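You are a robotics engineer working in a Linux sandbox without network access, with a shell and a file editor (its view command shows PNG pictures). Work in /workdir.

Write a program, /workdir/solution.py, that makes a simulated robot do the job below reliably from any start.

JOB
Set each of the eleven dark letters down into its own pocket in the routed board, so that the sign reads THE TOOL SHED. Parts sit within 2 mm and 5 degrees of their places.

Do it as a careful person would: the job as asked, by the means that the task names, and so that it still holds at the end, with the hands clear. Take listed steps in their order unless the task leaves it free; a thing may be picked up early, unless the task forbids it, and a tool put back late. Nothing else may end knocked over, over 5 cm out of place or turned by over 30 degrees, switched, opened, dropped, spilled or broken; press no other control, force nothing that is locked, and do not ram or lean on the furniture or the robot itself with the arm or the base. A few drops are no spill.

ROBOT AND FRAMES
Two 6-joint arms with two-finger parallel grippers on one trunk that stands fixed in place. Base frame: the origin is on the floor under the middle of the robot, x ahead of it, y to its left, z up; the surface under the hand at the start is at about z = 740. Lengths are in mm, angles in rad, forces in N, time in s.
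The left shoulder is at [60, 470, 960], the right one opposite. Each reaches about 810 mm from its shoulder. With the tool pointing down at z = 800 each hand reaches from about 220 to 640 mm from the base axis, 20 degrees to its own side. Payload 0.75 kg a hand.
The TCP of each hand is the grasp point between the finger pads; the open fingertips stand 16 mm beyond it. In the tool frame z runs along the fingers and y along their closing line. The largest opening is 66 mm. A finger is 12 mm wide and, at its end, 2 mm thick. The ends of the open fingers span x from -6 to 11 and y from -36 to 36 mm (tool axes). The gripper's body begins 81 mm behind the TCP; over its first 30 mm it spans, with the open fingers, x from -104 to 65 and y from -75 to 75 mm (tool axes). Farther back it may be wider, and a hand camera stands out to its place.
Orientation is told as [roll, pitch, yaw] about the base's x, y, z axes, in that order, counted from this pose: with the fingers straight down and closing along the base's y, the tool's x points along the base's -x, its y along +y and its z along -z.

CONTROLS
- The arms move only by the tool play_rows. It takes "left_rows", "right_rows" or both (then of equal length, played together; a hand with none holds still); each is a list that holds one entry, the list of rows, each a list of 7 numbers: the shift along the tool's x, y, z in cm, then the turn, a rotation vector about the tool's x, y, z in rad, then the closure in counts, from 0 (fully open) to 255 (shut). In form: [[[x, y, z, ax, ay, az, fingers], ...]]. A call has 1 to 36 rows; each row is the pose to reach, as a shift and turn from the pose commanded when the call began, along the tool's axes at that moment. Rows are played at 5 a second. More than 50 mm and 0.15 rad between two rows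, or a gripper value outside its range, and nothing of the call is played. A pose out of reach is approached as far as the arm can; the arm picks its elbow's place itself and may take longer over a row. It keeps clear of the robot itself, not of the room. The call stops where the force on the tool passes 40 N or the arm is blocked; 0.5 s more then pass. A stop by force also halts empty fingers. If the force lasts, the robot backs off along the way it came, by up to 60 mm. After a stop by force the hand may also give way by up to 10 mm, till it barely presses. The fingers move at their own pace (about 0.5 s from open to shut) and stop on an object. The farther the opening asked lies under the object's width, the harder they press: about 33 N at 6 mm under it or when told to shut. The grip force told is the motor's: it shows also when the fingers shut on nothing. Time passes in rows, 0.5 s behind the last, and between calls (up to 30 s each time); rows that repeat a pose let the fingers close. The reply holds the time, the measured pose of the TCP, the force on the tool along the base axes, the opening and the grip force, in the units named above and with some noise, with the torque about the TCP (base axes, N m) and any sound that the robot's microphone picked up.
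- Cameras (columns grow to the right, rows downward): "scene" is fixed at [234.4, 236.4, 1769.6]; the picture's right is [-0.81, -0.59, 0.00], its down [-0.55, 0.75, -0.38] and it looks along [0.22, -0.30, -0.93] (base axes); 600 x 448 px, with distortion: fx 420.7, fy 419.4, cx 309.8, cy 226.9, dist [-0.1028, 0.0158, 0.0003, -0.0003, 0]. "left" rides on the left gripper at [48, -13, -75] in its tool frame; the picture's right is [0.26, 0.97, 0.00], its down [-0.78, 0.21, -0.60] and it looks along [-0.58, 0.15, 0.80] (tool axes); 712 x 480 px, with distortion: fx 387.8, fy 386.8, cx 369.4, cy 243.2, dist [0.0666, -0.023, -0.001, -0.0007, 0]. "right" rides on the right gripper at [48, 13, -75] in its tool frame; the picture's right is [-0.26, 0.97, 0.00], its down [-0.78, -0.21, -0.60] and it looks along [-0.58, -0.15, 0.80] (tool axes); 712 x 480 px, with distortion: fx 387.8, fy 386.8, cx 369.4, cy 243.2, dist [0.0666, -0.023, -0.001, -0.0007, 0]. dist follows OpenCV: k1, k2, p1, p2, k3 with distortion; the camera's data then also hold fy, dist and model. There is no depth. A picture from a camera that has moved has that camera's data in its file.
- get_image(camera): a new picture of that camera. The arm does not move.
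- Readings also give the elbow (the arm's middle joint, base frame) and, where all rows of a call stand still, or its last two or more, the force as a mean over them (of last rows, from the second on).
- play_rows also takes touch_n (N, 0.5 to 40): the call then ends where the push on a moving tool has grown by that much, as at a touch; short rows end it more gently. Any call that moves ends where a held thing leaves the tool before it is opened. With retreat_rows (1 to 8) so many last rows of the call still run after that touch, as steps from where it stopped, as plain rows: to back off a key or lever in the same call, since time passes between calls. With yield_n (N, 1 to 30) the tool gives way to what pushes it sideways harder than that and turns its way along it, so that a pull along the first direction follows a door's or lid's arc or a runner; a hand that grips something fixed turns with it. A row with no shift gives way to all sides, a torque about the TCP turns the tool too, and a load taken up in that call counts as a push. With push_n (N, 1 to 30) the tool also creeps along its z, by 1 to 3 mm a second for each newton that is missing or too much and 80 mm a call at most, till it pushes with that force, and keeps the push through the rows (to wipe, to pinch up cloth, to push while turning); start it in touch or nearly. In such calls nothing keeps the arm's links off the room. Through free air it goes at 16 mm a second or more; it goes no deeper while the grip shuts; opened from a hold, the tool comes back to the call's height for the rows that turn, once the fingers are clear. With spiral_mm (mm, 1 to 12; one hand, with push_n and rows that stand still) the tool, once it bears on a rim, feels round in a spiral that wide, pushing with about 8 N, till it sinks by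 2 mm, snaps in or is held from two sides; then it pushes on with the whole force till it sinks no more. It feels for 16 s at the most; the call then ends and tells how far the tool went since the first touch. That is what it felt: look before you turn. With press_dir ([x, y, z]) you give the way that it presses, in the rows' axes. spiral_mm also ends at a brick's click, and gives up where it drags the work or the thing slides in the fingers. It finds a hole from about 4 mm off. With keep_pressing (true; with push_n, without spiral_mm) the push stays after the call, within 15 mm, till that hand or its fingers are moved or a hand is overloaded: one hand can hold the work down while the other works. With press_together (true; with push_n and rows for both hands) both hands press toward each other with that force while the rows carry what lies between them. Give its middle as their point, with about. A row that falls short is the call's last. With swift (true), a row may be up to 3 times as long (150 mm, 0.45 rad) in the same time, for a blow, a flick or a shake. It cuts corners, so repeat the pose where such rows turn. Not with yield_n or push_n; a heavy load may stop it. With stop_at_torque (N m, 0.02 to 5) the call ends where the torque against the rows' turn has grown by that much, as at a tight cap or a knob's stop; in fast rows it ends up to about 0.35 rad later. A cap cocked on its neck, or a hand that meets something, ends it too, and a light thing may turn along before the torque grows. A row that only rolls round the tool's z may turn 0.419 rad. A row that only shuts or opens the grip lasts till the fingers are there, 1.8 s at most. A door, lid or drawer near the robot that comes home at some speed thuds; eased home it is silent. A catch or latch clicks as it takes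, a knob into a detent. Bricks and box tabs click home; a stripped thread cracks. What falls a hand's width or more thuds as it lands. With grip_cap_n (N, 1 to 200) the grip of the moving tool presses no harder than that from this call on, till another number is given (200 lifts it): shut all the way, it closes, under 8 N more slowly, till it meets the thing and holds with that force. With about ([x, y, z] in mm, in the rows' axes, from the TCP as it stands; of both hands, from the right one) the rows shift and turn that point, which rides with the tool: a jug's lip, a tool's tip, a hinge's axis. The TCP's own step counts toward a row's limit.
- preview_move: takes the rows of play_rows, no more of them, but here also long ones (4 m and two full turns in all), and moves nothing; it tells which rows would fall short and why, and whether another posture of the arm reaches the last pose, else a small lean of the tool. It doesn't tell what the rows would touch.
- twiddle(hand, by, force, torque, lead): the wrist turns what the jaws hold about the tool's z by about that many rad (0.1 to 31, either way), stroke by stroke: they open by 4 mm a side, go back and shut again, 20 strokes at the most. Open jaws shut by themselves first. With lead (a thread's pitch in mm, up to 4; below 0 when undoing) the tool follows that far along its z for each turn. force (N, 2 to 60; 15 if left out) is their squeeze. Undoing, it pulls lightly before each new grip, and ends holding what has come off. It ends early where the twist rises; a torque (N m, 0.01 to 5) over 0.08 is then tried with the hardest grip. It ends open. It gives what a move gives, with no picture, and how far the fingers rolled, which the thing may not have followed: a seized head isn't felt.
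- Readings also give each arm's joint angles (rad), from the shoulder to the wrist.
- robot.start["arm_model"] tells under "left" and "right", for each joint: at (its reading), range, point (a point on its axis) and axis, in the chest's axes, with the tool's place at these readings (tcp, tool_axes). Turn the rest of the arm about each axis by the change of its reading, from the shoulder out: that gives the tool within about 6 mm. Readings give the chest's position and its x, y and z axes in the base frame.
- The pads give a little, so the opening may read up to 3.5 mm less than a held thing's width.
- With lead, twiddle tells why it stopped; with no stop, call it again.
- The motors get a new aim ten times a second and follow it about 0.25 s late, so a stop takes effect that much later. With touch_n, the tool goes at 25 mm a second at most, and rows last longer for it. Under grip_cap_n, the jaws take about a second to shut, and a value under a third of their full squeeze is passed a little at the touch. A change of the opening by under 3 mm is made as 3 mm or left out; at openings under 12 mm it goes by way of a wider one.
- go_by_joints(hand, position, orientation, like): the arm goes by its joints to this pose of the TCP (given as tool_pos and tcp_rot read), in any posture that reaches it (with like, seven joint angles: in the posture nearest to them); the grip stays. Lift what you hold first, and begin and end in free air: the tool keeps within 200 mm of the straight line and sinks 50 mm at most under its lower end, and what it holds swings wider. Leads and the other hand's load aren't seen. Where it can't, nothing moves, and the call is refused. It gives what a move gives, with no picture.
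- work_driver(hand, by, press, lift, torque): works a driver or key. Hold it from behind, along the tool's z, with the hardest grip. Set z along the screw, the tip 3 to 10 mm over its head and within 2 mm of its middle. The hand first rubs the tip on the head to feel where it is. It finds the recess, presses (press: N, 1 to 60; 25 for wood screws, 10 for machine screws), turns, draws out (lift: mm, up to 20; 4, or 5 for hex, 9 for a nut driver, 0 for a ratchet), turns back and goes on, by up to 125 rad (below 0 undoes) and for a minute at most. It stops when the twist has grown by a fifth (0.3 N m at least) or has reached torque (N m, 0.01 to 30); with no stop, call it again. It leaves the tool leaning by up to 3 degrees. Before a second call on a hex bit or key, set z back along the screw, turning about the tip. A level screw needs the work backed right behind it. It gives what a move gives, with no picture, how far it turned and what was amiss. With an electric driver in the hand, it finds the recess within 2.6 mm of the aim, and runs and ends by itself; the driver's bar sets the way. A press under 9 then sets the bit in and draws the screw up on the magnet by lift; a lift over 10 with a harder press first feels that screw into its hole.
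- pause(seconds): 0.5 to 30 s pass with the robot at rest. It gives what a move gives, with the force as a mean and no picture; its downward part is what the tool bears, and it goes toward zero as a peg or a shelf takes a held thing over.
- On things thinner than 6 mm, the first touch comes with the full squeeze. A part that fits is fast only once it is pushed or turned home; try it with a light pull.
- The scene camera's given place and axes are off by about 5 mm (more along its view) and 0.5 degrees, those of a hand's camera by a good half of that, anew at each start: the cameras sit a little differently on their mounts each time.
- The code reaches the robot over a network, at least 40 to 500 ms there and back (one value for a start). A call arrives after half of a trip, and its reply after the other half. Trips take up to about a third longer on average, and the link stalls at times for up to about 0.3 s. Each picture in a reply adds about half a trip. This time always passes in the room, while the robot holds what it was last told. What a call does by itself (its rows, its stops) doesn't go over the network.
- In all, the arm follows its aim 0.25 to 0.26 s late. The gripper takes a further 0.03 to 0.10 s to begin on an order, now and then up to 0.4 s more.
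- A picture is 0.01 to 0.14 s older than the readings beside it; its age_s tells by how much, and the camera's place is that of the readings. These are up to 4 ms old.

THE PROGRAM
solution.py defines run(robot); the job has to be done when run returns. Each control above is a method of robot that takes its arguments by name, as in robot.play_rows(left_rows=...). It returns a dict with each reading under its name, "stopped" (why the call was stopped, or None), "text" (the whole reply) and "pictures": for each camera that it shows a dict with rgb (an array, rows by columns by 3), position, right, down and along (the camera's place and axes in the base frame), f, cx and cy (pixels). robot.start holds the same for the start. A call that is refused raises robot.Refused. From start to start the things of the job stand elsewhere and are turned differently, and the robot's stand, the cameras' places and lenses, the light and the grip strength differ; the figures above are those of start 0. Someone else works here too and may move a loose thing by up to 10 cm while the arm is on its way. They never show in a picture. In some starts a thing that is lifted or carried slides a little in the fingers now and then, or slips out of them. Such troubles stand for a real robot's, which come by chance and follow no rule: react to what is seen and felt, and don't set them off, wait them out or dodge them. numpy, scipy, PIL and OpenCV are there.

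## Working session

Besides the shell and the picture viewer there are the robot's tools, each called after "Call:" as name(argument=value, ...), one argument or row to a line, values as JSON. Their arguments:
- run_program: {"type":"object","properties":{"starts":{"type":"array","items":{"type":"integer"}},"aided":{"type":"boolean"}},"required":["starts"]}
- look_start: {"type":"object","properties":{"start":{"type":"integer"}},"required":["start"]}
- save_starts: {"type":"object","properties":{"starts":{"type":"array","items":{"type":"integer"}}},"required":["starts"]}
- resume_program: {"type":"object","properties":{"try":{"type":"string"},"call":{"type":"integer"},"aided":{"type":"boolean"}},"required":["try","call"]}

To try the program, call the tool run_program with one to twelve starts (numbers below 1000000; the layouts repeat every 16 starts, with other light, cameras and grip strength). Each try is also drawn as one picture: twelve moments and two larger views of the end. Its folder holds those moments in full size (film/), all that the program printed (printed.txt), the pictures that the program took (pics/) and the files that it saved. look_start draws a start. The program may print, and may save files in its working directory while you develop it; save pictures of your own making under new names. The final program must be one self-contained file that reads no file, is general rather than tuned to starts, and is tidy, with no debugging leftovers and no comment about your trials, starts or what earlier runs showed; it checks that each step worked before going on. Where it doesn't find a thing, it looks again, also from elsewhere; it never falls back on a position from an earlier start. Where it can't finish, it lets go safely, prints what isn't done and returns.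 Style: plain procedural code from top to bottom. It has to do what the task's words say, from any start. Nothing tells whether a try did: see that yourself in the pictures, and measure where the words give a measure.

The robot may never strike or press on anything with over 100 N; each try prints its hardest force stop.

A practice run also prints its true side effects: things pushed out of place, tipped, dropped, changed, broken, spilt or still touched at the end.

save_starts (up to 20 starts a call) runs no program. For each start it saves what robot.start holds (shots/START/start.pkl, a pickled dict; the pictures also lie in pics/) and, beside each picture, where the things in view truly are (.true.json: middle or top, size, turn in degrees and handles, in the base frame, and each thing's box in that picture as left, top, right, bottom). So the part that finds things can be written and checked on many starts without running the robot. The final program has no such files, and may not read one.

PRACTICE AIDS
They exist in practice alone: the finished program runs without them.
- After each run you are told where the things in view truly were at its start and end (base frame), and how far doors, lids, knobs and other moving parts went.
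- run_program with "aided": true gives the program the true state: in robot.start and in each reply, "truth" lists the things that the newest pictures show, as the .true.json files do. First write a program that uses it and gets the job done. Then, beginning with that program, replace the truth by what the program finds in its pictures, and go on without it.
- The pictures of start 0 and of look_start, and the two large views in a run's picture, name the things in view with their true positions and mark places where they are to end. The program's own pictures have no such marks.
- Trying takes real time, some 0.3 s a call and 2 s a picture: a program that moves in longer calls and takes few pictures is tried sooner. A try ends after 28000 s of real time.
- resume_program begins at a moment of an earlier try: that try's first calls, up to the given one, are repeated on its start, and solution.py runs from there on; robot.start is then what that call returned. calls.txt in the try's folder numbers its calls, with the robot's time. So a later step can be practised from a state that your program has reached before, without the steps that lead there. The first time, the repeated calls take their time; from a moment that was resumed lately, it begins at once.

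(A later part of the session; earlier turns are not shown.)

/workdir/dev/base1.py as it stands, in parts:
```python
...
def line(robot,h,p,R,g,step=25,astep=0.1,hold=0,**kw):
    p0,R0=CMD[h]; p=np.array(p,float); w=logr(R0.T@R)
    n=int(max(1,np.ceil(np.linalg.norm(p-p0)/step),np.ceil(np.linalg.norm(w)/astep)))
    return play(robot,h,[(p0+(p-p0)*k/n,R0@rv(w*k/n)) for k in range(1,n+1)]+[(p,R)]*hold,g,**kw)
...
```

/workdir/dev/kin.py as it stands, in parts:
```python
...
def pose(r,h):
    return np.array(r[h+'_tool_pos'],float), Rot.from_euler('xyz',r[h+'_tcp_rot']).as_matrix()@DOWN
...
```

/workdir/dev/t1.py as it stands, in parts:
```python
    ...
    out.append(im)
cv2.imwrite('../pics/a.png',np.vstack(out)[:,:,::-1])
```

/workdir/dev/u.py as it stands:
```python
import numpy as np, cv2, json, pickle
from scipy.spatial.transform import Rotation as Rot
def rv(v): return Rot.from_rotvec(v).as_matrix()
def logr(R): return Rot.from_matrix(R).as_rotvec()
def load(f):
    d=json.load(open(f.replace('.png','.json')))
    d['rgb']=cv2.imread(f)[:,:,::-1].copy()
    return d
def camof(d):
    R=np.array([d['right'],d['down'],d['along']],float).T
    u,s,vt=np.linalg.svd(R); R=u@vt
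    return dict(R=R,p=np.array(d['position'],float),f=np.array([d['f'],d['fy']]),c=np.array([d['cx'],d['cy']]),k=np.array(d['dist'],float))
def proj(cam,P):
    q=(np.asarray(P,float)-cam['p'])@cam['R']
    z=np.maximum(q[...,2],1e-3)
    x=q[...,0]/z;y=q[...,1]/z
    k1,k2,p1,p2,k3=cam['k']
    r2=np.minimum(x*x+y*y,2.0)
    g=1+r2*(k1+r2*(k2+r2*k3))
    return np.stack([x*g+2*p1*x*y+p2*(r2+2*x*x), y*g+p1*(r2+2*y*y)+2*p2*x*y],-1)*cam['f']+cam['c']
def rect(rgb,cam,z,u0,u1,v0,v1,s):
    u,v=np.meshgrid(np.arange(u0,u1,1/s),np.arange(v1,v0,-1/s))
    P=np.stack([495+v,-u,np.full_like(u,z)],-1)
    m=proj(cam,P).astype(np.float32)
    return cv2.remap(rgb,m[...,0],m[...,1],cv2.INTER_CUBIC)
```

Call:
run_program(
  starts=[1,4,6,9,11,13],
  aided=true,
)

```text
start 1: the program ran to its end; ended at 233 s after 159 calls; force stops 0; side effects: none; picture: runs/005_start1/film.png
truly, at the start (base frame, mm): t-shaped letter middle [533.0, -281.0, 749.0], turned -85.0 degrees; h-shaped letter middle [407.0, 276.0, 749.0], turned -135.0 degrees; e-shaped letter middle [457.0, -379.0, 749.0], turned -27.0 degrees; t-shaped letter middle [490.0, 353.0, 749.0], turned 172.0 degrees; o-shaped letter middle [664.0, 285.0, 749.0], turned -42.0 degrees; o-shaped letter middle [682.0, -369.0, 749.0], turned -135.0 degrees; l-shaped letter middle [397.0, 383.0, 749.0], turned 100.0 degrees; s-shaped letter middle [454.0, -278.0, 749.0], turned -84.0 degrees; h-shaped letter middle [567.0, -373.0, 749.0], turned 32.0 degrees; e-shaped letter middle [552.0, 256.0, 749.0], turned -123.0 degrees; d-shaped letter middle [612.0, -273.0, 749.0], turned -154.0 degrees; routed sign board middle [495.0, 0.0, 749.0], turned -90.0 degrees
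truly, at the end (base frame, mm): t-shaped letter middle [533.0, -281.0, 749.0], turned -85.0 degrees; h-shaped letter middle [407.0, 276.0, 749.0], turned -135.0 degrees; e-shaped letter middle [457.0, -379.0, 749.0], turned -27.0 degrees; t-shaped letter middle [490.0, 353.0, 749.0], turned 172.0 degrees; o-shaped letter middle [664.0, 285.0, 749.0], turned -42.0 degrees; o-shaped letter middle [682.0, -369.0, 749.0], turned -135.0 degrees; l-shaped letter middle [397.0, 383.0, 749.0], turned 100.0 degrees; s-shaped letter middle [454.0, -278.0, 749.0], turned -84.0 degrees; h-shaped letter middle [567.0, -373.0, 749.0], turned 32.0 degrees; e-shaped letter middle [552.0, 256.0, 749.0], turned -123.0 degrees; d-shaped letter middle [612.0, -273.0, 749.0], turned -154.0 degrees; radio module middle [463.0, 538.0, 758.0], turned -90.0 degrees; motor driver middle [517.0, 538.0, 760.0], turned -90.0 degrees; motor driver middle [517.0, 583.0, 760.0], turned -90.0 degrees

start 4: the program ran to its end; ended at 258 s after 154 calls; force stops 0; side effects: none; picture: runs/005_start4/film.png
truly, at the start (base frame, mm): t-shaped letter middle [497.0, -277.0, 749.0], turned -108.0 degrees; h-shaped letter middle [460.0, 261.0, 749.0], turned -137.0 degrees; e-shaped letter middle [478.0, -366.0, 749.0], turned -40.0 degrees; t-shaped letter middle [607.0, 374.0, 749.0], turned -174.0 degrees; o-shaped letter middle [628.0, 260.0, 749.0], turned -82.0 degrees; o-shaped letter middle [762.0, -288.0, 749.0], turned -86.0 degrees; l-shaped letter middle [445.0, 347.0, 749.0], turned 108.0 degrees; s-shaped letter middle [413.0, -257.0, 749.0], turned -52.0 degrees; h-shaped letter middle [584.0, -381.0, 749.0], turned 27.0 degrees; e-shaped letter middle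 [552.0, 257.0, 749.0], turned -101.0 degrees; d-shaped letter middle [674.0, -262.0, 749.0], turned -162.0 degrees; routed sign board middle [495.0, 0.0, 749.0], turned -90.0 degrees
truly, at the end (base frame, mm): t-shaped letter middle [497.0, -277.0, 749.0], turned -108.0 degrees; h-shaped letter middle [460.0, 261.0, 749.0], turned -137.0 degrees; e-shaped letter middle [478.0, -366.0, 749.0], turned -40.0 degrees; t-shaped letter middle [607.0, 374.0, 749.0], turned -174.0 degrees; o-shaped letter middle [628.0, 260.0, 749.0], turned -82.0 degrees; o-shaped letter middle [762.0, -288.0, 749.0], turned -86.0 degrees; l-shaped letter middle [445.0, 347.0, 749.0], turned 108.0 degrees; s-shaped letter middle [413.0, -257.0, 749.0], turned -52.0 degrees; h-shaped letter middle [584.0, -381.0, 749.0], turned 27.0 degrees; e-shaped letter middle [552.0, 257.0, 749.0], turned -101.0 degrees; d-shaped letter middle [674.0, -262.0, 749.0], turned -162.0 degrees; radio module middle [463.0, 537.0, 758.0], turned -90.0 degrees; motor driver middle [517.0, 537.0, 760.0], turned -90.0 degrees; motor driver middle [463.0, 582.0, 760.0], turned -90.0 degrees; motor driver middle [517.0, 582.0, 760.0], turned -90.0 degrees; motor driver middle [463.0, 627.0, 760.0], turned -90.0 degrees

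start 6: the program ran to its end; ended at 232 s after 155 calls; force stops 0; side effects: none; picture: runs/005_start6/film.png
truly, at the start (base frame, mm): t-shaped letter middle [550.0, -270.0, 749.0], turned -72.0 degrees; h-shaped letter middle [427.0, 279.0, 749.0], turned -89.0 degrees; e-shaped letter middle [475.0, -372.0, 749.0], turned -13.0 degrees; t-shaped letter middle [666.0, 351.0, 749.0], turned 150.0 degrees; o-shaped letter middle [625.0, 288.0, 749.0], turned -88.0 degrees; o-shaped letter middle [706.0, -310.0, 749.0], turned -61.0 degrees; l-shaped letter middle [349.0, 246.0, 749.0], turned 116.0 degrees; s-shaped letter middle [476.0, -269.0, 749.0], turned -46.0 degrees; h-shaped letter middle [563.0, -359.0, 749.0], turned 21.0 degrees; e-shaped letter middle [542.0, 269.0, 749.0], turned -90.0 degrees; d-shaped letter middle [619.0, -281.0, 749.0], turned -153.0 degrees; routed sign board middle [495.0, 0.0, 749.0], turned -90.0 degrees
truly, at the end (base frame, mm): t-shaped letter middle [550.0, -270.0, 749.0], turned -72.0 degrees; h-shaped letter middle [427.0, 279.0, 749.0], turned -89.0 degrees; e-shaped letter middle [475.0, -372.0, 749.0], turned -13.0 degrees; t-shaped letter middle [666.0, 351.0, 749.0], turned 150.0 degrees; o-shaped letter middle [625.0, 288.0, 749.0], turned -88.0 degrees; o-shaped letter middle [706.0, -310.0, 749.0], turned -61.0 degrees; l-shaped letter middle [349.0, 246.0, 749.0], turned 116.0 degrees; s-shaped letter middle [476.0, -269.0, 749.0], turned -46.0 degrees; h-shaped letter middle [563.0, -359.0, 749.0], turned 21.0 degrees; e-shaped letter middle [542.0, 269.0, 749.0], turned -90.0 degrees; d-shaped letter middle [619.0, -281.0, 749.0], turned -153.0 degrees; motor driver middle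 [517.0, 537.0, 760.0], turned -90.0 degrees; motor driver middle [517.0, 582.0, 760.0], turned -90.0 degrees; motor driver middle [463.0, 627.0, 760.0], turned -90.0 degrees; terminal block middle [517.0, 627.0, 759.0], turned -90.0 degrees; red fuse middle [463.0, 672.0, 758.0], turned -90.0 degrees

start 9: the program ran to its end; ended at 284 s after 166 calls; force stops 0; side effects: none; picture: runs/005_start9/film.png
truly, at the start (base frame, mm): t-shaped letter middle [526.0, -242.0, 749.0], turned -58.0 degrees; h-shaped letter middle [469.0, 250.0, 749.0], turned -70.0 degrees; e-shaped letter middle [475.0, -340.0, 749.0], turned -4.0 degrees; t-shaped letter middle [449.0, 395.0, 749.0], turned 156.0 degrees; o-shaped letter middle [647.0, 260.0, 749.0], turned -46.0 degrees; o-shaped letter middle [656.0, -381.0, 749.0], turned -91.0 degrees; l-shaped letter middle [354.0, 334.0, 749.0], turned 82.0 degrees; s-shaped letter middle [356.0, -259.0, 749.0], turned -52.0 degrees; h-shaped letter middle [631.0, -288.0, 749.0], turned 44.0 degrees; e-shaped letter middle [559.0, 260.0, 749.0], turned -97.0 degrees; d-shaped letter middle [664.0, -156.0, 749.0], turned -157.0 degrees; routed sign board middle [495.0, 0.0, 749.0], turned -90.0 degrees
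truly, at the end (base frame, mm): t-shaped letter middle [526.0, -242.0, 749.0], turned -58.0 degrees; h-shaped letter middle [469.0, 250.0, 749.0], turned -70.0 degrees; e-shaped letter middle [475.0, -340.0, 749.0], turned -4.0 degrees; t-shaped letter middle [449.0, 395.0, 749.0], turned 156.0 degrees; o-shaped letter middle [614.0, 325.0, 749.0], turned -41.0 degrees; o-shaped letter middle [656.0, -381.0, 749.0], turned -91.0 degrees; l-shaped letter middle [354.0, 334.0, 749.0], turned 82.0 degrees; s-shaped letter middle [356.0, -259.0, 749.0], turned -52.0 degrees; h-shaped letter middle [631.0, -288.0, 749.0], turned 44.0 degrees; e-shaped letter middle [559.0, 260.0, 749.0], turned -97.0 degrees; d-shaped letter middle [664.0, -156.0, 749.0], turned -157.0 degrees; radio module middle [463.0, 538.0, 758.0], turned -90.0 degrees; motor driver middle [517.0, 538.0, 760.0], turned -90.0 degrees; motor driver middle [517.0, 583.0, 760.0], turned -90.0 degrees

start 11: the program ran to its end; ended at 264 s after 161 calls; force stops 0; side effects: none; picture: runs/005_start11/film.png
truly, at the start (base frame, mm): t-shaped letter middle [525.0, -253.0, 749.0], turned -83.0 degrees; h-shaped letter middle [339.0, 194.0, 749.0], turned -114.0 degrees; e-shaped letter middle [356.0, -319.0, 749.0], turned -43.0 degrees; t-shaped letter middle [431.0, 263.0, 749.0], turned -176.0 degrees; o-shaped letter middle [617.0, 308.0, 749.0], turned -95.0 degrees; o-shaped letter middle [648.0, -382.0, 749.0], turned -93.0 degrees; l-shaped letter middle [478.0, 375.0, 749.0], turned 44.0 degrees; s-shaped letter middle [455.0, -277.0, 749.0], turned -38.0 degrees; h-shaped letter middle [531.0, -371.0, 749.0], turned 19.0 degrees; e-shaped letter middle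 [533.0, 253.0, 749.0], turned -117.0 degrees; d-shaped letter middle [604.0, -284.0, 749.0], turned -175.0 degrees; routed sign board middle [495.0, 0.0, 749.0], turned -90.0 degrees
truly, at the end (base frame, mm): t-shaped letter middle [525.0, -253.0, 749.0], turned -83.0 degrees; e-shaped letter middle [356.0, -319.0, 749.0], turned -43.0 degrees; t-shaped letter middle [431.0, 263.0, 749.0], turned -176.0 degrees; o-shaped letter middle [617.0, 308.0, 749.0], turned -95.0 degrees; o-shaped letter middle [648.0, -382.0, 749.0], turned -93.0 degrees; l-shaped letter middle [478.0, 375.0, 749.0], turned 44.0 degrees; s-shaped letter middle [455.0, -277.0, 749.0], turned -38.0 degrees; h-shaped letter middle [531.0, -371.0, 749.0], turned 19.0 degrees; e-shaped letter middle [533.0, 253.0, 749.0], turned -117.0 degrees; d-shaped letter middle [604.0, -284.0, 749.0], turned -175.0 degrees; radio module middle [463.0, 537.0, 758.0], turned -90.0 degrees; motor driver middle [463.0, 582.0, 760.0], turned -90.0 degrees; motor driver middle [517.0, 537.0, 760.0], turned -90.0 degrees; motor driver middle [517.0, 582.0, 760.0], turned -90.0 degrees; motor driver middle [463.0, 627.0, 760.0], turned -90.0 degrees; terminal block middle [517.0, 627.0, 759.0], turned -90.0 degrees

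start 13: the program ran to its end; ended at 247 s after 160 calls; force stops 0; side effects: none; picture: runs/005_start13/film.png
truly, at the start (base frame, mm): t-shaped letter middle [511.0, -243.0, 749.0], turned -58.0 degrees; h-shaped letter middle [344.0, 261.0, 749.0], turned -132.0 degrees; e-shaped letter middle [358.0, -288.0, 749.0], turned 20.0 degrees; t-shaped letter middle [560.0, 384.0, 749.0], turned -157.0 degrees; o-shaped letter middle [636.0, 282.0, 749.0], turned -74.0 degrees; o-shaped letter middle [632.0, -265.0, 749.0], turned -66.0 degrees; l-shaped letter middle [450.0, 264.0, 749.0], turned 70.0 degrees; s-shaped letter middle [463.0, -309.0, 749.0], turned -71.0 degrees; h-shaped letter middle [594.0, -368.0, 749.0], turned -27.0 degrees; e-shaped letter middle [534.0, 267.0, 749.0], turned -123.0 degrees; d-shaped letter middle [716.0, -220.0, 749.0], turned -149.0 degrees; routed sign board middle [495.0, 0.0, 749.0], turned -90.0 degrees
truly, at the end (base frame, mm): t-shaped letter middle [511.0, -243.0, 749.0], turned -58.0 degrees; h-shaped letter middle [344.0, 261.0, 749.0], turned -132.0 degrees; e-shaped letter middle [358.0, -288.0, 749.0], turned 20.0 degrees; t-shaped letter middle [560.0, 384.0, 749.0], turned -157.0 degrees; o-shaped letter middle [636.0, 282.0, 749.0], turned -74.0 degrees; o-shaped letter middle [632.0, -265.0, 749.0], turned -66.0 degrees; l-shaped letter middle [450.0, 264.0, 749.0], turned 70.0 degrees; s-shaped letter middle [463.0, -309.0, 749.0], turned -71.0 degrees; h-shaped letter middle [594.0, -368.0, 749.0], turned -27.0 degrees; e-shaped letter middle [534.0, 267.0, 749.0], turned -123.0 degrees; d-shaped letter middle [716.0, -220.0, 749.0], turned -149.0 degrees; radio module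 middle [463.0, 537.0, 758.0], turned -90.0 degrees; motor driver middle [517.0, 537.0, 760.0], turned -90.0 degrees
```

```bash
cd /workdir/dev; cat >> u.py <<'EOF'
def shots(run):
    L=pickle.load(open(f'/workdir/runs/{run}/log.pkl','rb')); out=[]; st={}
    for t,r,kw in L:
        if t=='snap':
            out.append(dict(h=kw['h'],kind=kw.get('kind'),pic=r['pictures'][kw['h']],r=dict(st),truth=r.get('truth'),kw=kw))
        else: st.update({k:v for k,v in r.items() if k!='pictures'})
    return out
RUNS=[f'005_start{i}' for i in (1,4,6,9,11,13)]
EOF
cat > t3.py <<'EOF'
from u import *
from kin import pose
np.set_printoptions(precision=3,suppress=True,linewidth=200)
for run in RUNS:
    S=[s for s in shots(run) if s['kind']=='finger']
    for s in S[0],S[5]:
        c=camof(s['pic']); p,R=pose(s['r'],s['h'])
        print(run,s['h'],R.T@(c['p']-p),(R.T@c['R']).T.ravel(),c['f'],c['c'],c['k'][:2],s['pic']['rgb'].shape)
print([s['r'][s['h']+'_finger_gap'] for s in S])
ims=[s['pic']['rgb'].copy() for s in S[:4]]
ims=[(255*(i/255.)**0.7).astype(np.uint8) for i in ims]
for im in ims:
    for x in range(0,712,50): cv2.line(im,(x,0),(x,6),(255,0,0)); cv2.putText(im,str(x),(x,16),0,0.35,(255,0,0))
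    for y in range(0,480,50): cv2.line(im,(0,y),(6,y),(255,0,0)); cv2.putText(im,str(y),(8,y),0,0.35,(255,0,0))
cv2.imwrite('../pics/a.png',np.vstack([np.hstack(ims[:2]),np.hstack(ims[2:])])[:,:,::-1])
EOF
python3 t3.py
```

```text
005_start1 left [ 48.417 -12.368 -75.031] [ 0.254  0.967 -0.001 -0.777  0.204 -0.596 -0.576  0.152  0.803] [387.8 386.8] [369.4 243.2] [ 0.067 -0.023] (480, 712, 3)
005_start1 right [ 47.903  14.019 -74.57 ] [-0.256  0.967  0.001 -0.776 -0.205 -0.596 -0.576 -0.153  0.803] [387.8 386.8] [369.4 243.2] [ 0.067 -0.023] (480, 712, 3)
005_start4 left [ 48.069 -13.406 -74.866] [ 0.256  0.967 -0.    -0.776  0.206 -0.596 -0.576  0.153  0.803] [387.8 386.8] [369.4 243.2] [ 0.067 -0.023] (480, 712, 3)
005_start4 right [ 48.32   11.537 -74.187] [-0.255  0.967  0.001 -0.776 -0.204 -0.597 -0.577 -0.153  0.802] [387.8 386.8] [369.4 243.2] [ 0.067 -0.023] (480, 712, 3)
005_start6 left [ 47.801 -12.783 -75.152] [ 0.255  0.967 -0.001 -0.775  0.204 -0.598 -0.578  0.153  0.801] [387.8 386.8] [369.4 243.2] [ 0.067 -0.023] (480, 712, 3)
005_start6 right [ 46.762  11.933 -74.709] [-0.256  0.967 -0.001 -0.775 -0.206 -0.597 -0.577 -0.152  0.802] [387.8 386.8] [369.4 243.2] [ 0.067 -0.023] (480, 712, 3)
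005_start9 left [ 48.422 -12.122 -74.749] [ 0.255  0.967 -0.002 -0.776  0.203 -0.597 -0.577  0.154  0.802] [387.8 386.8] [369.4 243.2] [ 0.067 -0.023] (480, 712, 3)
005_start9 right [ 48.424  13.942 -74.791] [-0.257  0.966 -0.002 -0.775 -0.208 -0.597 -0.577 -0.152  0.803] [387.8 386.8] [369.4 243.2] [ 0.067 -0.023] (480, 712, 3)
005_start11 left [ 48.662 -13.539 -75.241] [ 0.256  0.967 -0.003 -0.776  0.204 -0.597 -0.576  0.155  0.802] [387.8 386.8] [369.4 243.2] [ 0.067 -0.023] (480, 712, 3)
005_start11 right [ 49.094  11.871 -74.154] [-0.255  0.967 -0.001 -0.776 -0.205 -0.596 -0.577 -0.151  0.803] [387.8 386.8] [369.4 243.2] [ 0.067 -0.023] (480, 712, 3)
005_start13 left [ 47.927 -12.521 -75.148] [ 0.254  0.967 -0.001 -0.776  0.203 -0.597 -0.577  0.152  0.802] [387.8 386.8] [369.4 243.2] [ 0.067 -0.023] (480, 712, 3)
005_start13 right [ 47.027  12.743 -74.439] [-0.257  0.967  0.001 -0.775 -0.205 -0.597 -0.577 -0.154  0.802] [387.8 386.8] [369.4 243.2] [ 0.067 -0.023] (480, 712, 3)
[66.0, 46.0, 32.0, 14.0, 65.8, 66.0, 46.0, 32.0, 14.0, 65.8]
```

View /workdir/pics/a.png

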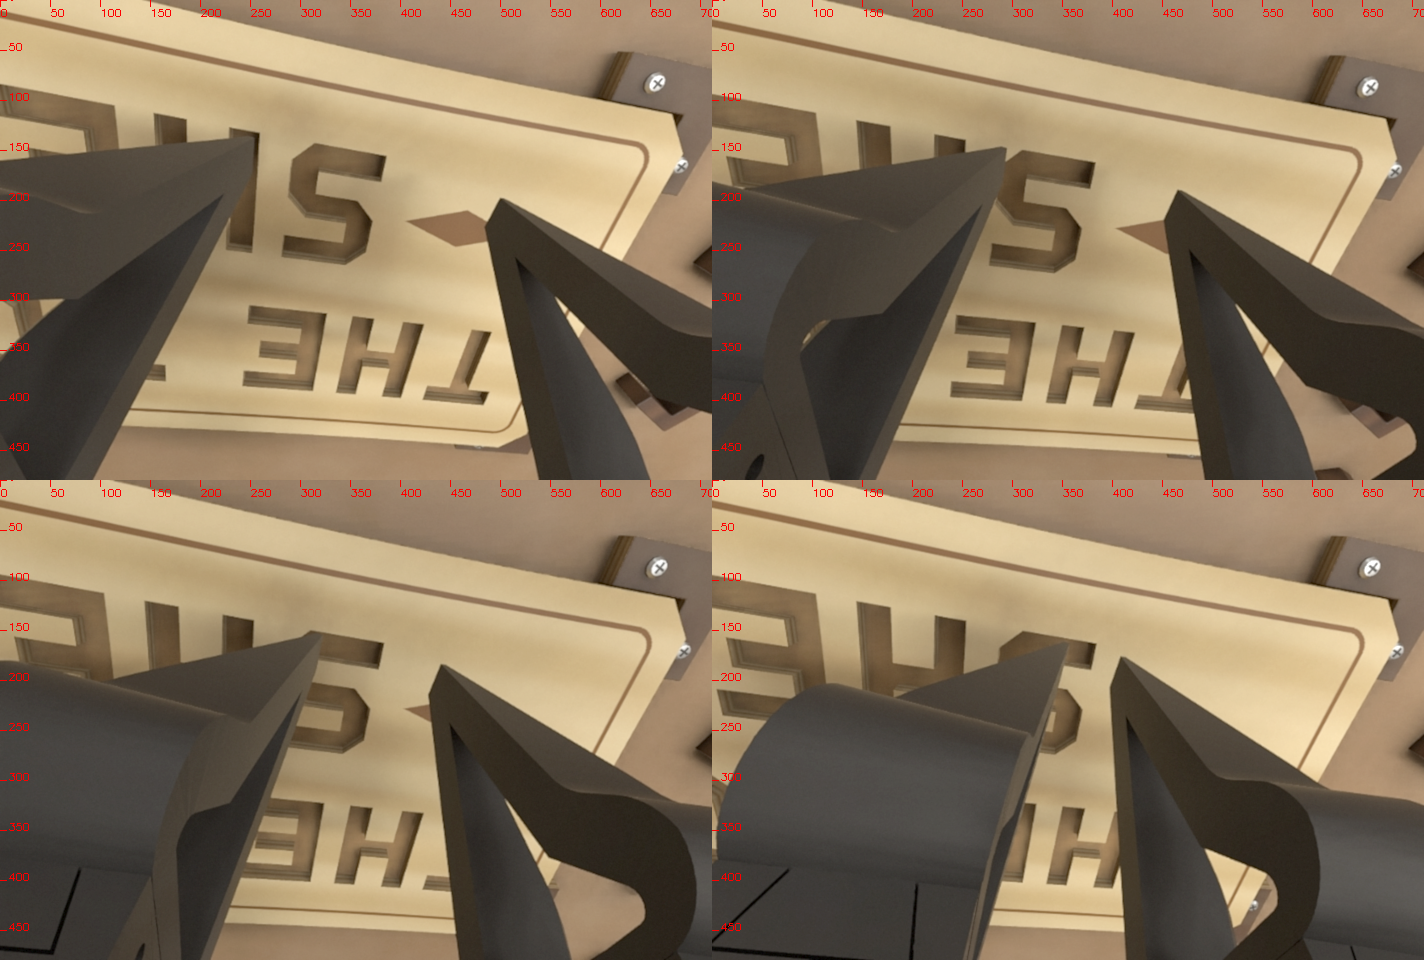

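```bash
cd /workdir/dev; cat > fing.py <<'EOF'
from u import *
from scipy.ndimage import map_coordinates, gaussian_filter
from scipy.optimize import least_squares
np.set_printoptions(precision=2,suppress=True,linewidth=200)
def nominal(h,pic):
    c=camof(pic); s=1 if h=='left' else -1
    R=np.array([[.2555*s,.9668,0],[-.776,.205*s,-.5965],[-.5767,.1524*s,.8026]]).T
    u,_,vt=np.linalg.svd(R); c['R']=u@vt; c['p']=np.array([48,-13.*s,-75]); return c
def pert(c,x):
    c=dict(c); c['R']=rv(x[3:]*0.01)@c['R']; c['p']=c['p']+x[:3]; return c
data=[]
for run in RUNS:
    S=[s for s in shots(run) if s['kind']=='finger']
    for k in (0,5):
        h=S[k]['h']
        data.append(dict(run=run,h=h,c=nominal(h,S[k]['pic']),gaps=[s['r'][h+'_finger_gap'] for s in S[k:k+4]],rgb=[s['pic']['rgb'] for s in S[k:k+4]],
             G=[gaussian_filter(np.log(s['pic']['rgb'][...,0].astype(float)+10),0.7) for s in S[k:k+4]]))
# model: xa (tip -x), xb (tip +x), lower edge end x, top edge start y, top edge end x,y ; tip z
def edges(m,gap):
    xa,xb,x1,y0,x3,y3,zt=m; out=[]
    for s in (-1,1):
        g=gap/2
        out+=[((xa,s*g,zt),(x1,s*g,-40),25,(0,s,0)),((xa,s*g,zt),(xb,s*g,zt),6,(0,s,-1)),((xb,s*(g+y0),zt),(x3,s*(g+y3),-15),20,(-1,0,-0.5))]
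    P=[];T=[];I=[]
    for a,b,n,i in out:
        a=np.array(a,float);b=np.array(b,float)
        for t in np.linspace(0.15 if n==6 else 0.04,0.85 if n==6 else 1,n): P.append(a+(b-a)*t);T.append((b-a)/np.linalg.norm(b-a));I.append(i)
    return np.array(P),np.array(T),np.array(I,float)
def normals(c,P,T,I):
    a=proj(c,P); t=proj(c,P+0.1*T)-a; m=np.stack([t[:,1],-t[:,0]],1); m/=np.linalg.norm(m,axis=1)[:,None]
    m*=-np.sign((m*(proj(c,P+0.1*I)-a)).sum(1))[:,None]
    return a,m
def measure(g,a,m,rad):
    s=np.arange(-rad-1,rad+1.01,0.25); q=a[:,None]+s[None,:,None]*m[:,None]
    v=map_coordinates(np.exp(g),[q[...,1],q[...,0]],order=1,mode='nearest')
    d=(v[:,6:]-v[:,:-6]); ss=s[3:-3]; i=d.argmax(1); r=np.arange(len(i))
    ok=(d[r,i]>12)&(a[:,0]>3)&(a[:,0]<708)&(a[:,1]<476)&(abs(ss[i])<rad)
    return a+ss[i][:,None]*m,ok
d=data[10]
pts={(0,1):[(500,198),(485,226),(540,480),(712,332)],(3,1):[(411,177),(398,204),(410,480),(610,315)],(0,-1):[(253,136),(252,170),(95,480),(0,160)],(3,-1):[(355,162),None,(275,480),(185,215)]}
def f0(z):
    c=pert(d['c'],z[:6]); x1,x3,y3=z[6:]; r=[z[3:6]*3,z[:3]*0.05]
    for (k,s),q in pts.items():
        g=d['gaps'][k]/2
        r.append(proj(c,[6,s*g,16])-q[0])
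        if q[1]: r.append(proj(c,[-6,s*g,16])-q[1])
        for A,B,w in (([-6,s*g,16],[x1,s*g,-40],q[2]),([6,s*(g+2),16],[x3,s*(g+y3),-15],q[3])):
            a=proj(c,A);b=proj(c,B);t=(b-a)/np.linalg.norm(b-a); r.append([t[0]*(w[1]-a[1])-t[1]*(w[0]-a[0])])
    return np.concatenate(r)
r=least_squares(f0,[0,0,0,0,0,0,-20,15,15]); print(r.x,r.fun)
m=np.array([-6,6,r.x[6],2,r.x[7],r.x[8],16.])
X=np.zeros((len(data),6))
for i,d in enumerate(data):
    g=np.stack(np.meshgrid(*[np.arange(-10,10.1,1.25)]*2,np.arange(-14,14.1,2)),-1).reshape(-1,3); sc=0
    for k in range(3):
        P,T,I=edges(m,d['gaps'][k]); a,n=normals(d['c'],P,T,I)
        A=proj(d['c'],P[None]-g[:,None])
        v=[map_coordinates(d['G'][k],(A+s*n).transpose(2,0,1)[::-1],order=1,mode='nearest') for s in (5,-5)]
        sc=sc+np.clip(v[0]-v[1],-.8,.8).mean(1)
    X[i,:3]=g[sc.argmax()]
for rad in (10,6,4,3,2):
    obs=[]
    for i,d in enumerate(data):
        for k in range(4):
            a,n=normals(pert(d['c'],X[i]),*edges(m,d['gaps'][k])); q,ok=measure(d['G'][k],a,n,rad); obs.append((i,k,q,n,ok))
    def f(z):
        x=z[7:].reshape(-1,6); E={}
        r=[]
        for i,k,q,n,ok in obs:
            g=data[i]['gaps'][k]
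            if g not in E: E[g]=edges(z[:7],g)[0]
            r.append(((proj(pert(data[i]['c'],x[i]),E[g])-q)*n).sum(1)[ok])
        return np.concatenate(r+[x[:,:3].ravel()*0.05,x[:,3:].ravel()*0.3,[(z[0]+z[1])*20,(z[6]-16)*20]])
    r=least_squares(f,np.concatenate([m,X.ravel()]),loss='soft_l1',f_scale=0.3,max_nfev=15)
    m=r.x[:7];X=r.x[7:].reshape(-1,6); print(m,np.median(abs(r.fun))*1.48,len(r.fun))
for d,x in zip(data,X): print(d['run'],d['h'],x[:3],np.degrees(x[3:]*0.01))
print(X.mean(0),X.std(0))
pickle.dump({(d['run'],d['h']):pert(d['c'],x) for d,x in zip(data,X)},open('mounts.pkl','wb'))
ims=[]
for i in (0,3):
  for k in (0,2):
    im=data[i]['rgb'][k].copy()
    for p in proj(pert(data[i]['c'],X[i]),edges(m,data[i]['gaps'][k])[0]): cv2.circle(im,(int(round(p[0])),int(round(p[1]))),1,(255,0,0),-1)
    ims.append(im)
cv2.imwrite('../pics/a.png',np.vstack([np.hstack(ims[:2]),np.hstack(ims[2:])])[:,:,::-1])
EOF
time python3 fing.py
```

```text
[ -0.04   0.68  -2.18   2.49  -0.36  -0.14 -12.42  10.51  16.47] [  7.47  -1.07  -0.43  -0.     0.03  -0.11   0.54  -2.51  -3.62   4.74   3.27   5.53  -2.59  -4.75  -3.16   5.98 -17.53  -7.27   0.76  -4.19  -1.81   4.61  -2.79  -0.25   1.48  -3.14  23.72  -2.58]
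[ -4.69   5.22 -12.32   2.23  12.53  13.57  16.68] 0.8160181716193222 4234
[ -4.96   4.95 -12.39   1.92  11.98  13.43  16.06] 0.5847285566471029 3860
[ -4.97   4.97 -12.29   1.8   12.01  13.33  16.  ] 0.4516301360431564 3546
[ -4.94   4.94 -12.33   1.83  12.02  13.29  16.  ] 0.40625538555915525 3357
[ -4.94   4.94 -12.36   1.8   12.02  13.24  16.  ] 0.38359878395959174 3125
005_start1 left [-0.7   2.23 -0.81] [ 1.25 -0.05  0.59]
005_start1 right [-3.53 -2.21 -1.2 ] [-1.38 -0.47 -0.51]
005_start4 left [-5.37  2.24  1.11] [ 1.2  -0.33  0.71]
005_start4 right [-0.65 -3.1  -2.93] [-0.96 -0.13 -0.51]
005_start6 left [-0.32  3.07 -0.14] [0.88 0.16 0.21]
005_start6 right [-3.22 -2.45  1.02] [-1.13 -0.55 -0.36]
005_start9 left [-1.84  3.08 -3.63] [0.96 0.08 0.34]
005_start9 right [-3.62 -2.95  0.67] [-1.44 -0.53 -0.63]
005_start11 left [-1.12  2.14  4.38] [1.61 0.11 0.81]
005_start11 right [-3.3  -4.36 -3.06] [-0.87 -0.45 -0.28]
005_start13 left [-0.42  1.74 -2.48] [1.63 0.2  0.98]
005_start13 right [-2.14 -5.4  -0.97] [-0.45  0.08 -0.17]
[-2.19 -0.5  -0.67  0.19 -0.28  0.17] [1.55 3.04 2.18 2.07 0.49 0.97]
real	0m30.232s
user	0m34.396s
sys	0m0.228s
```

```bash
cd /workdir/dev; python3 - <<'EOF'
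s=open('fing.py').read()
s=s.replace("xa,xb,x1,y0,x3,y3,zt=m; out=[]","xa,xb,x1,y0,x3,y3,zt,ya,y1,yb=m; out=[]")
s=s.replace("((xa,s*g,zt),(x1,s*g,-40),25,(0,s,0)),((xa,s*g,zt),(xb,s*g,zt),6,(0,s,-1))","((xa,s*(g+ya),zt),(x1,s*(g+y1),-40),25,(0,s,0)),((xa,s*(g+yb),zt),(xb,s*(g+yb),zt),6,(0,s,-1))")
s=s.replace("r.x[8],16.])","r.x[8],16.,0,0,0])").replace("z[7:]","z[10:]").replace("z[:7]","z[:10]").replace("r.x[:7]","r.x[:10]").replace("r.x[7:]","r.x[10:]")
open('fing.py','w').write(s)
EOF
python3 fing.py
```

```text
[ -0.04   0.68  -2.18   2.49  -0.36  -0.14 -12.42  10.51  16.47] [  7.47  -1.07  -0.43  -0.     0.03  -0.11   0.54  -2.51  -3.62   4.74   3.27   5.53  -2.59  -4.75  -3.16   5.98 -17.53  -7.27   0.76  -4.19  -1.81   4.61  -2.79  -0.25   1.48  -3.14  23.72  -2.58]
[ -5.11   4.93 -21.58   2.61  11.67  15.54  16.36   0.11   4.19  -0.05] 0.2837629856199184 4234
[ -4.92   4.89 -24.67   2.24  11.37  15.6   16.    -0.07   5.51  -0.05] 0.21664422610199763 4395
[ -4.87   4.87 -25.19   2.16  11.19  15.64  16.    -0.11   5.64  -0.06] 0.24479078054513612 4416
[ -4.89   4.89 -25.18   2.1   11.18  15.65  16.    -0.1    5.63  -0.06] 0.3111242556612974 4382
[ -4.88   4.88 -25.21   2.07  11.18  15.66  16.    -0.12   5.64  -0.06] 0.31200396610846415 4340
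005_start1 left [-0.74 -0.62 -0.15] [-0.1  -0.18 -0.06]
005_start1 right [-4.23  0.92 -0.78] [ 0.12 -0.18  0.21]
005_start4 left [-6.09 -0.33  1.86] [-0.14 -0.07  0.16]
005_start4 right [-0.69 -0.54 -2.43] [ 0.27 -0.2   0.05]
005_start6 left [-0.29  0.54  0.54] [-0.36  0.01 -0.35]
005_start6 right [-3.95  0.55  1.45] [ 0.35 -0.22  0.35]
005_start9 left [-2.15  0.36 -3.13] [-0.31  0.13 -0.27]
005_start9 right [-4.39 -0.07  1.11] [-0.01 -0.18  0.04]
005_start11 left [-1.69 -1.59  5.11] [-0.19  0.25 -0.19]
005_start11 right [-3.79 -2.31 -2.59] [ 0.13 -0.28  0.14]
005_start13 left [-0.67 -1.66 -1.92] [0.05 0.21 0.19]
005_start13 right [-2.34 -4.07 -0.57] [0.2  0.13 0.1 ]
[-2.58 -0.74 -0.13  0.   -0.09  0.06] [1.79 1.39 2.24 0.38 0.31 0.35]
```

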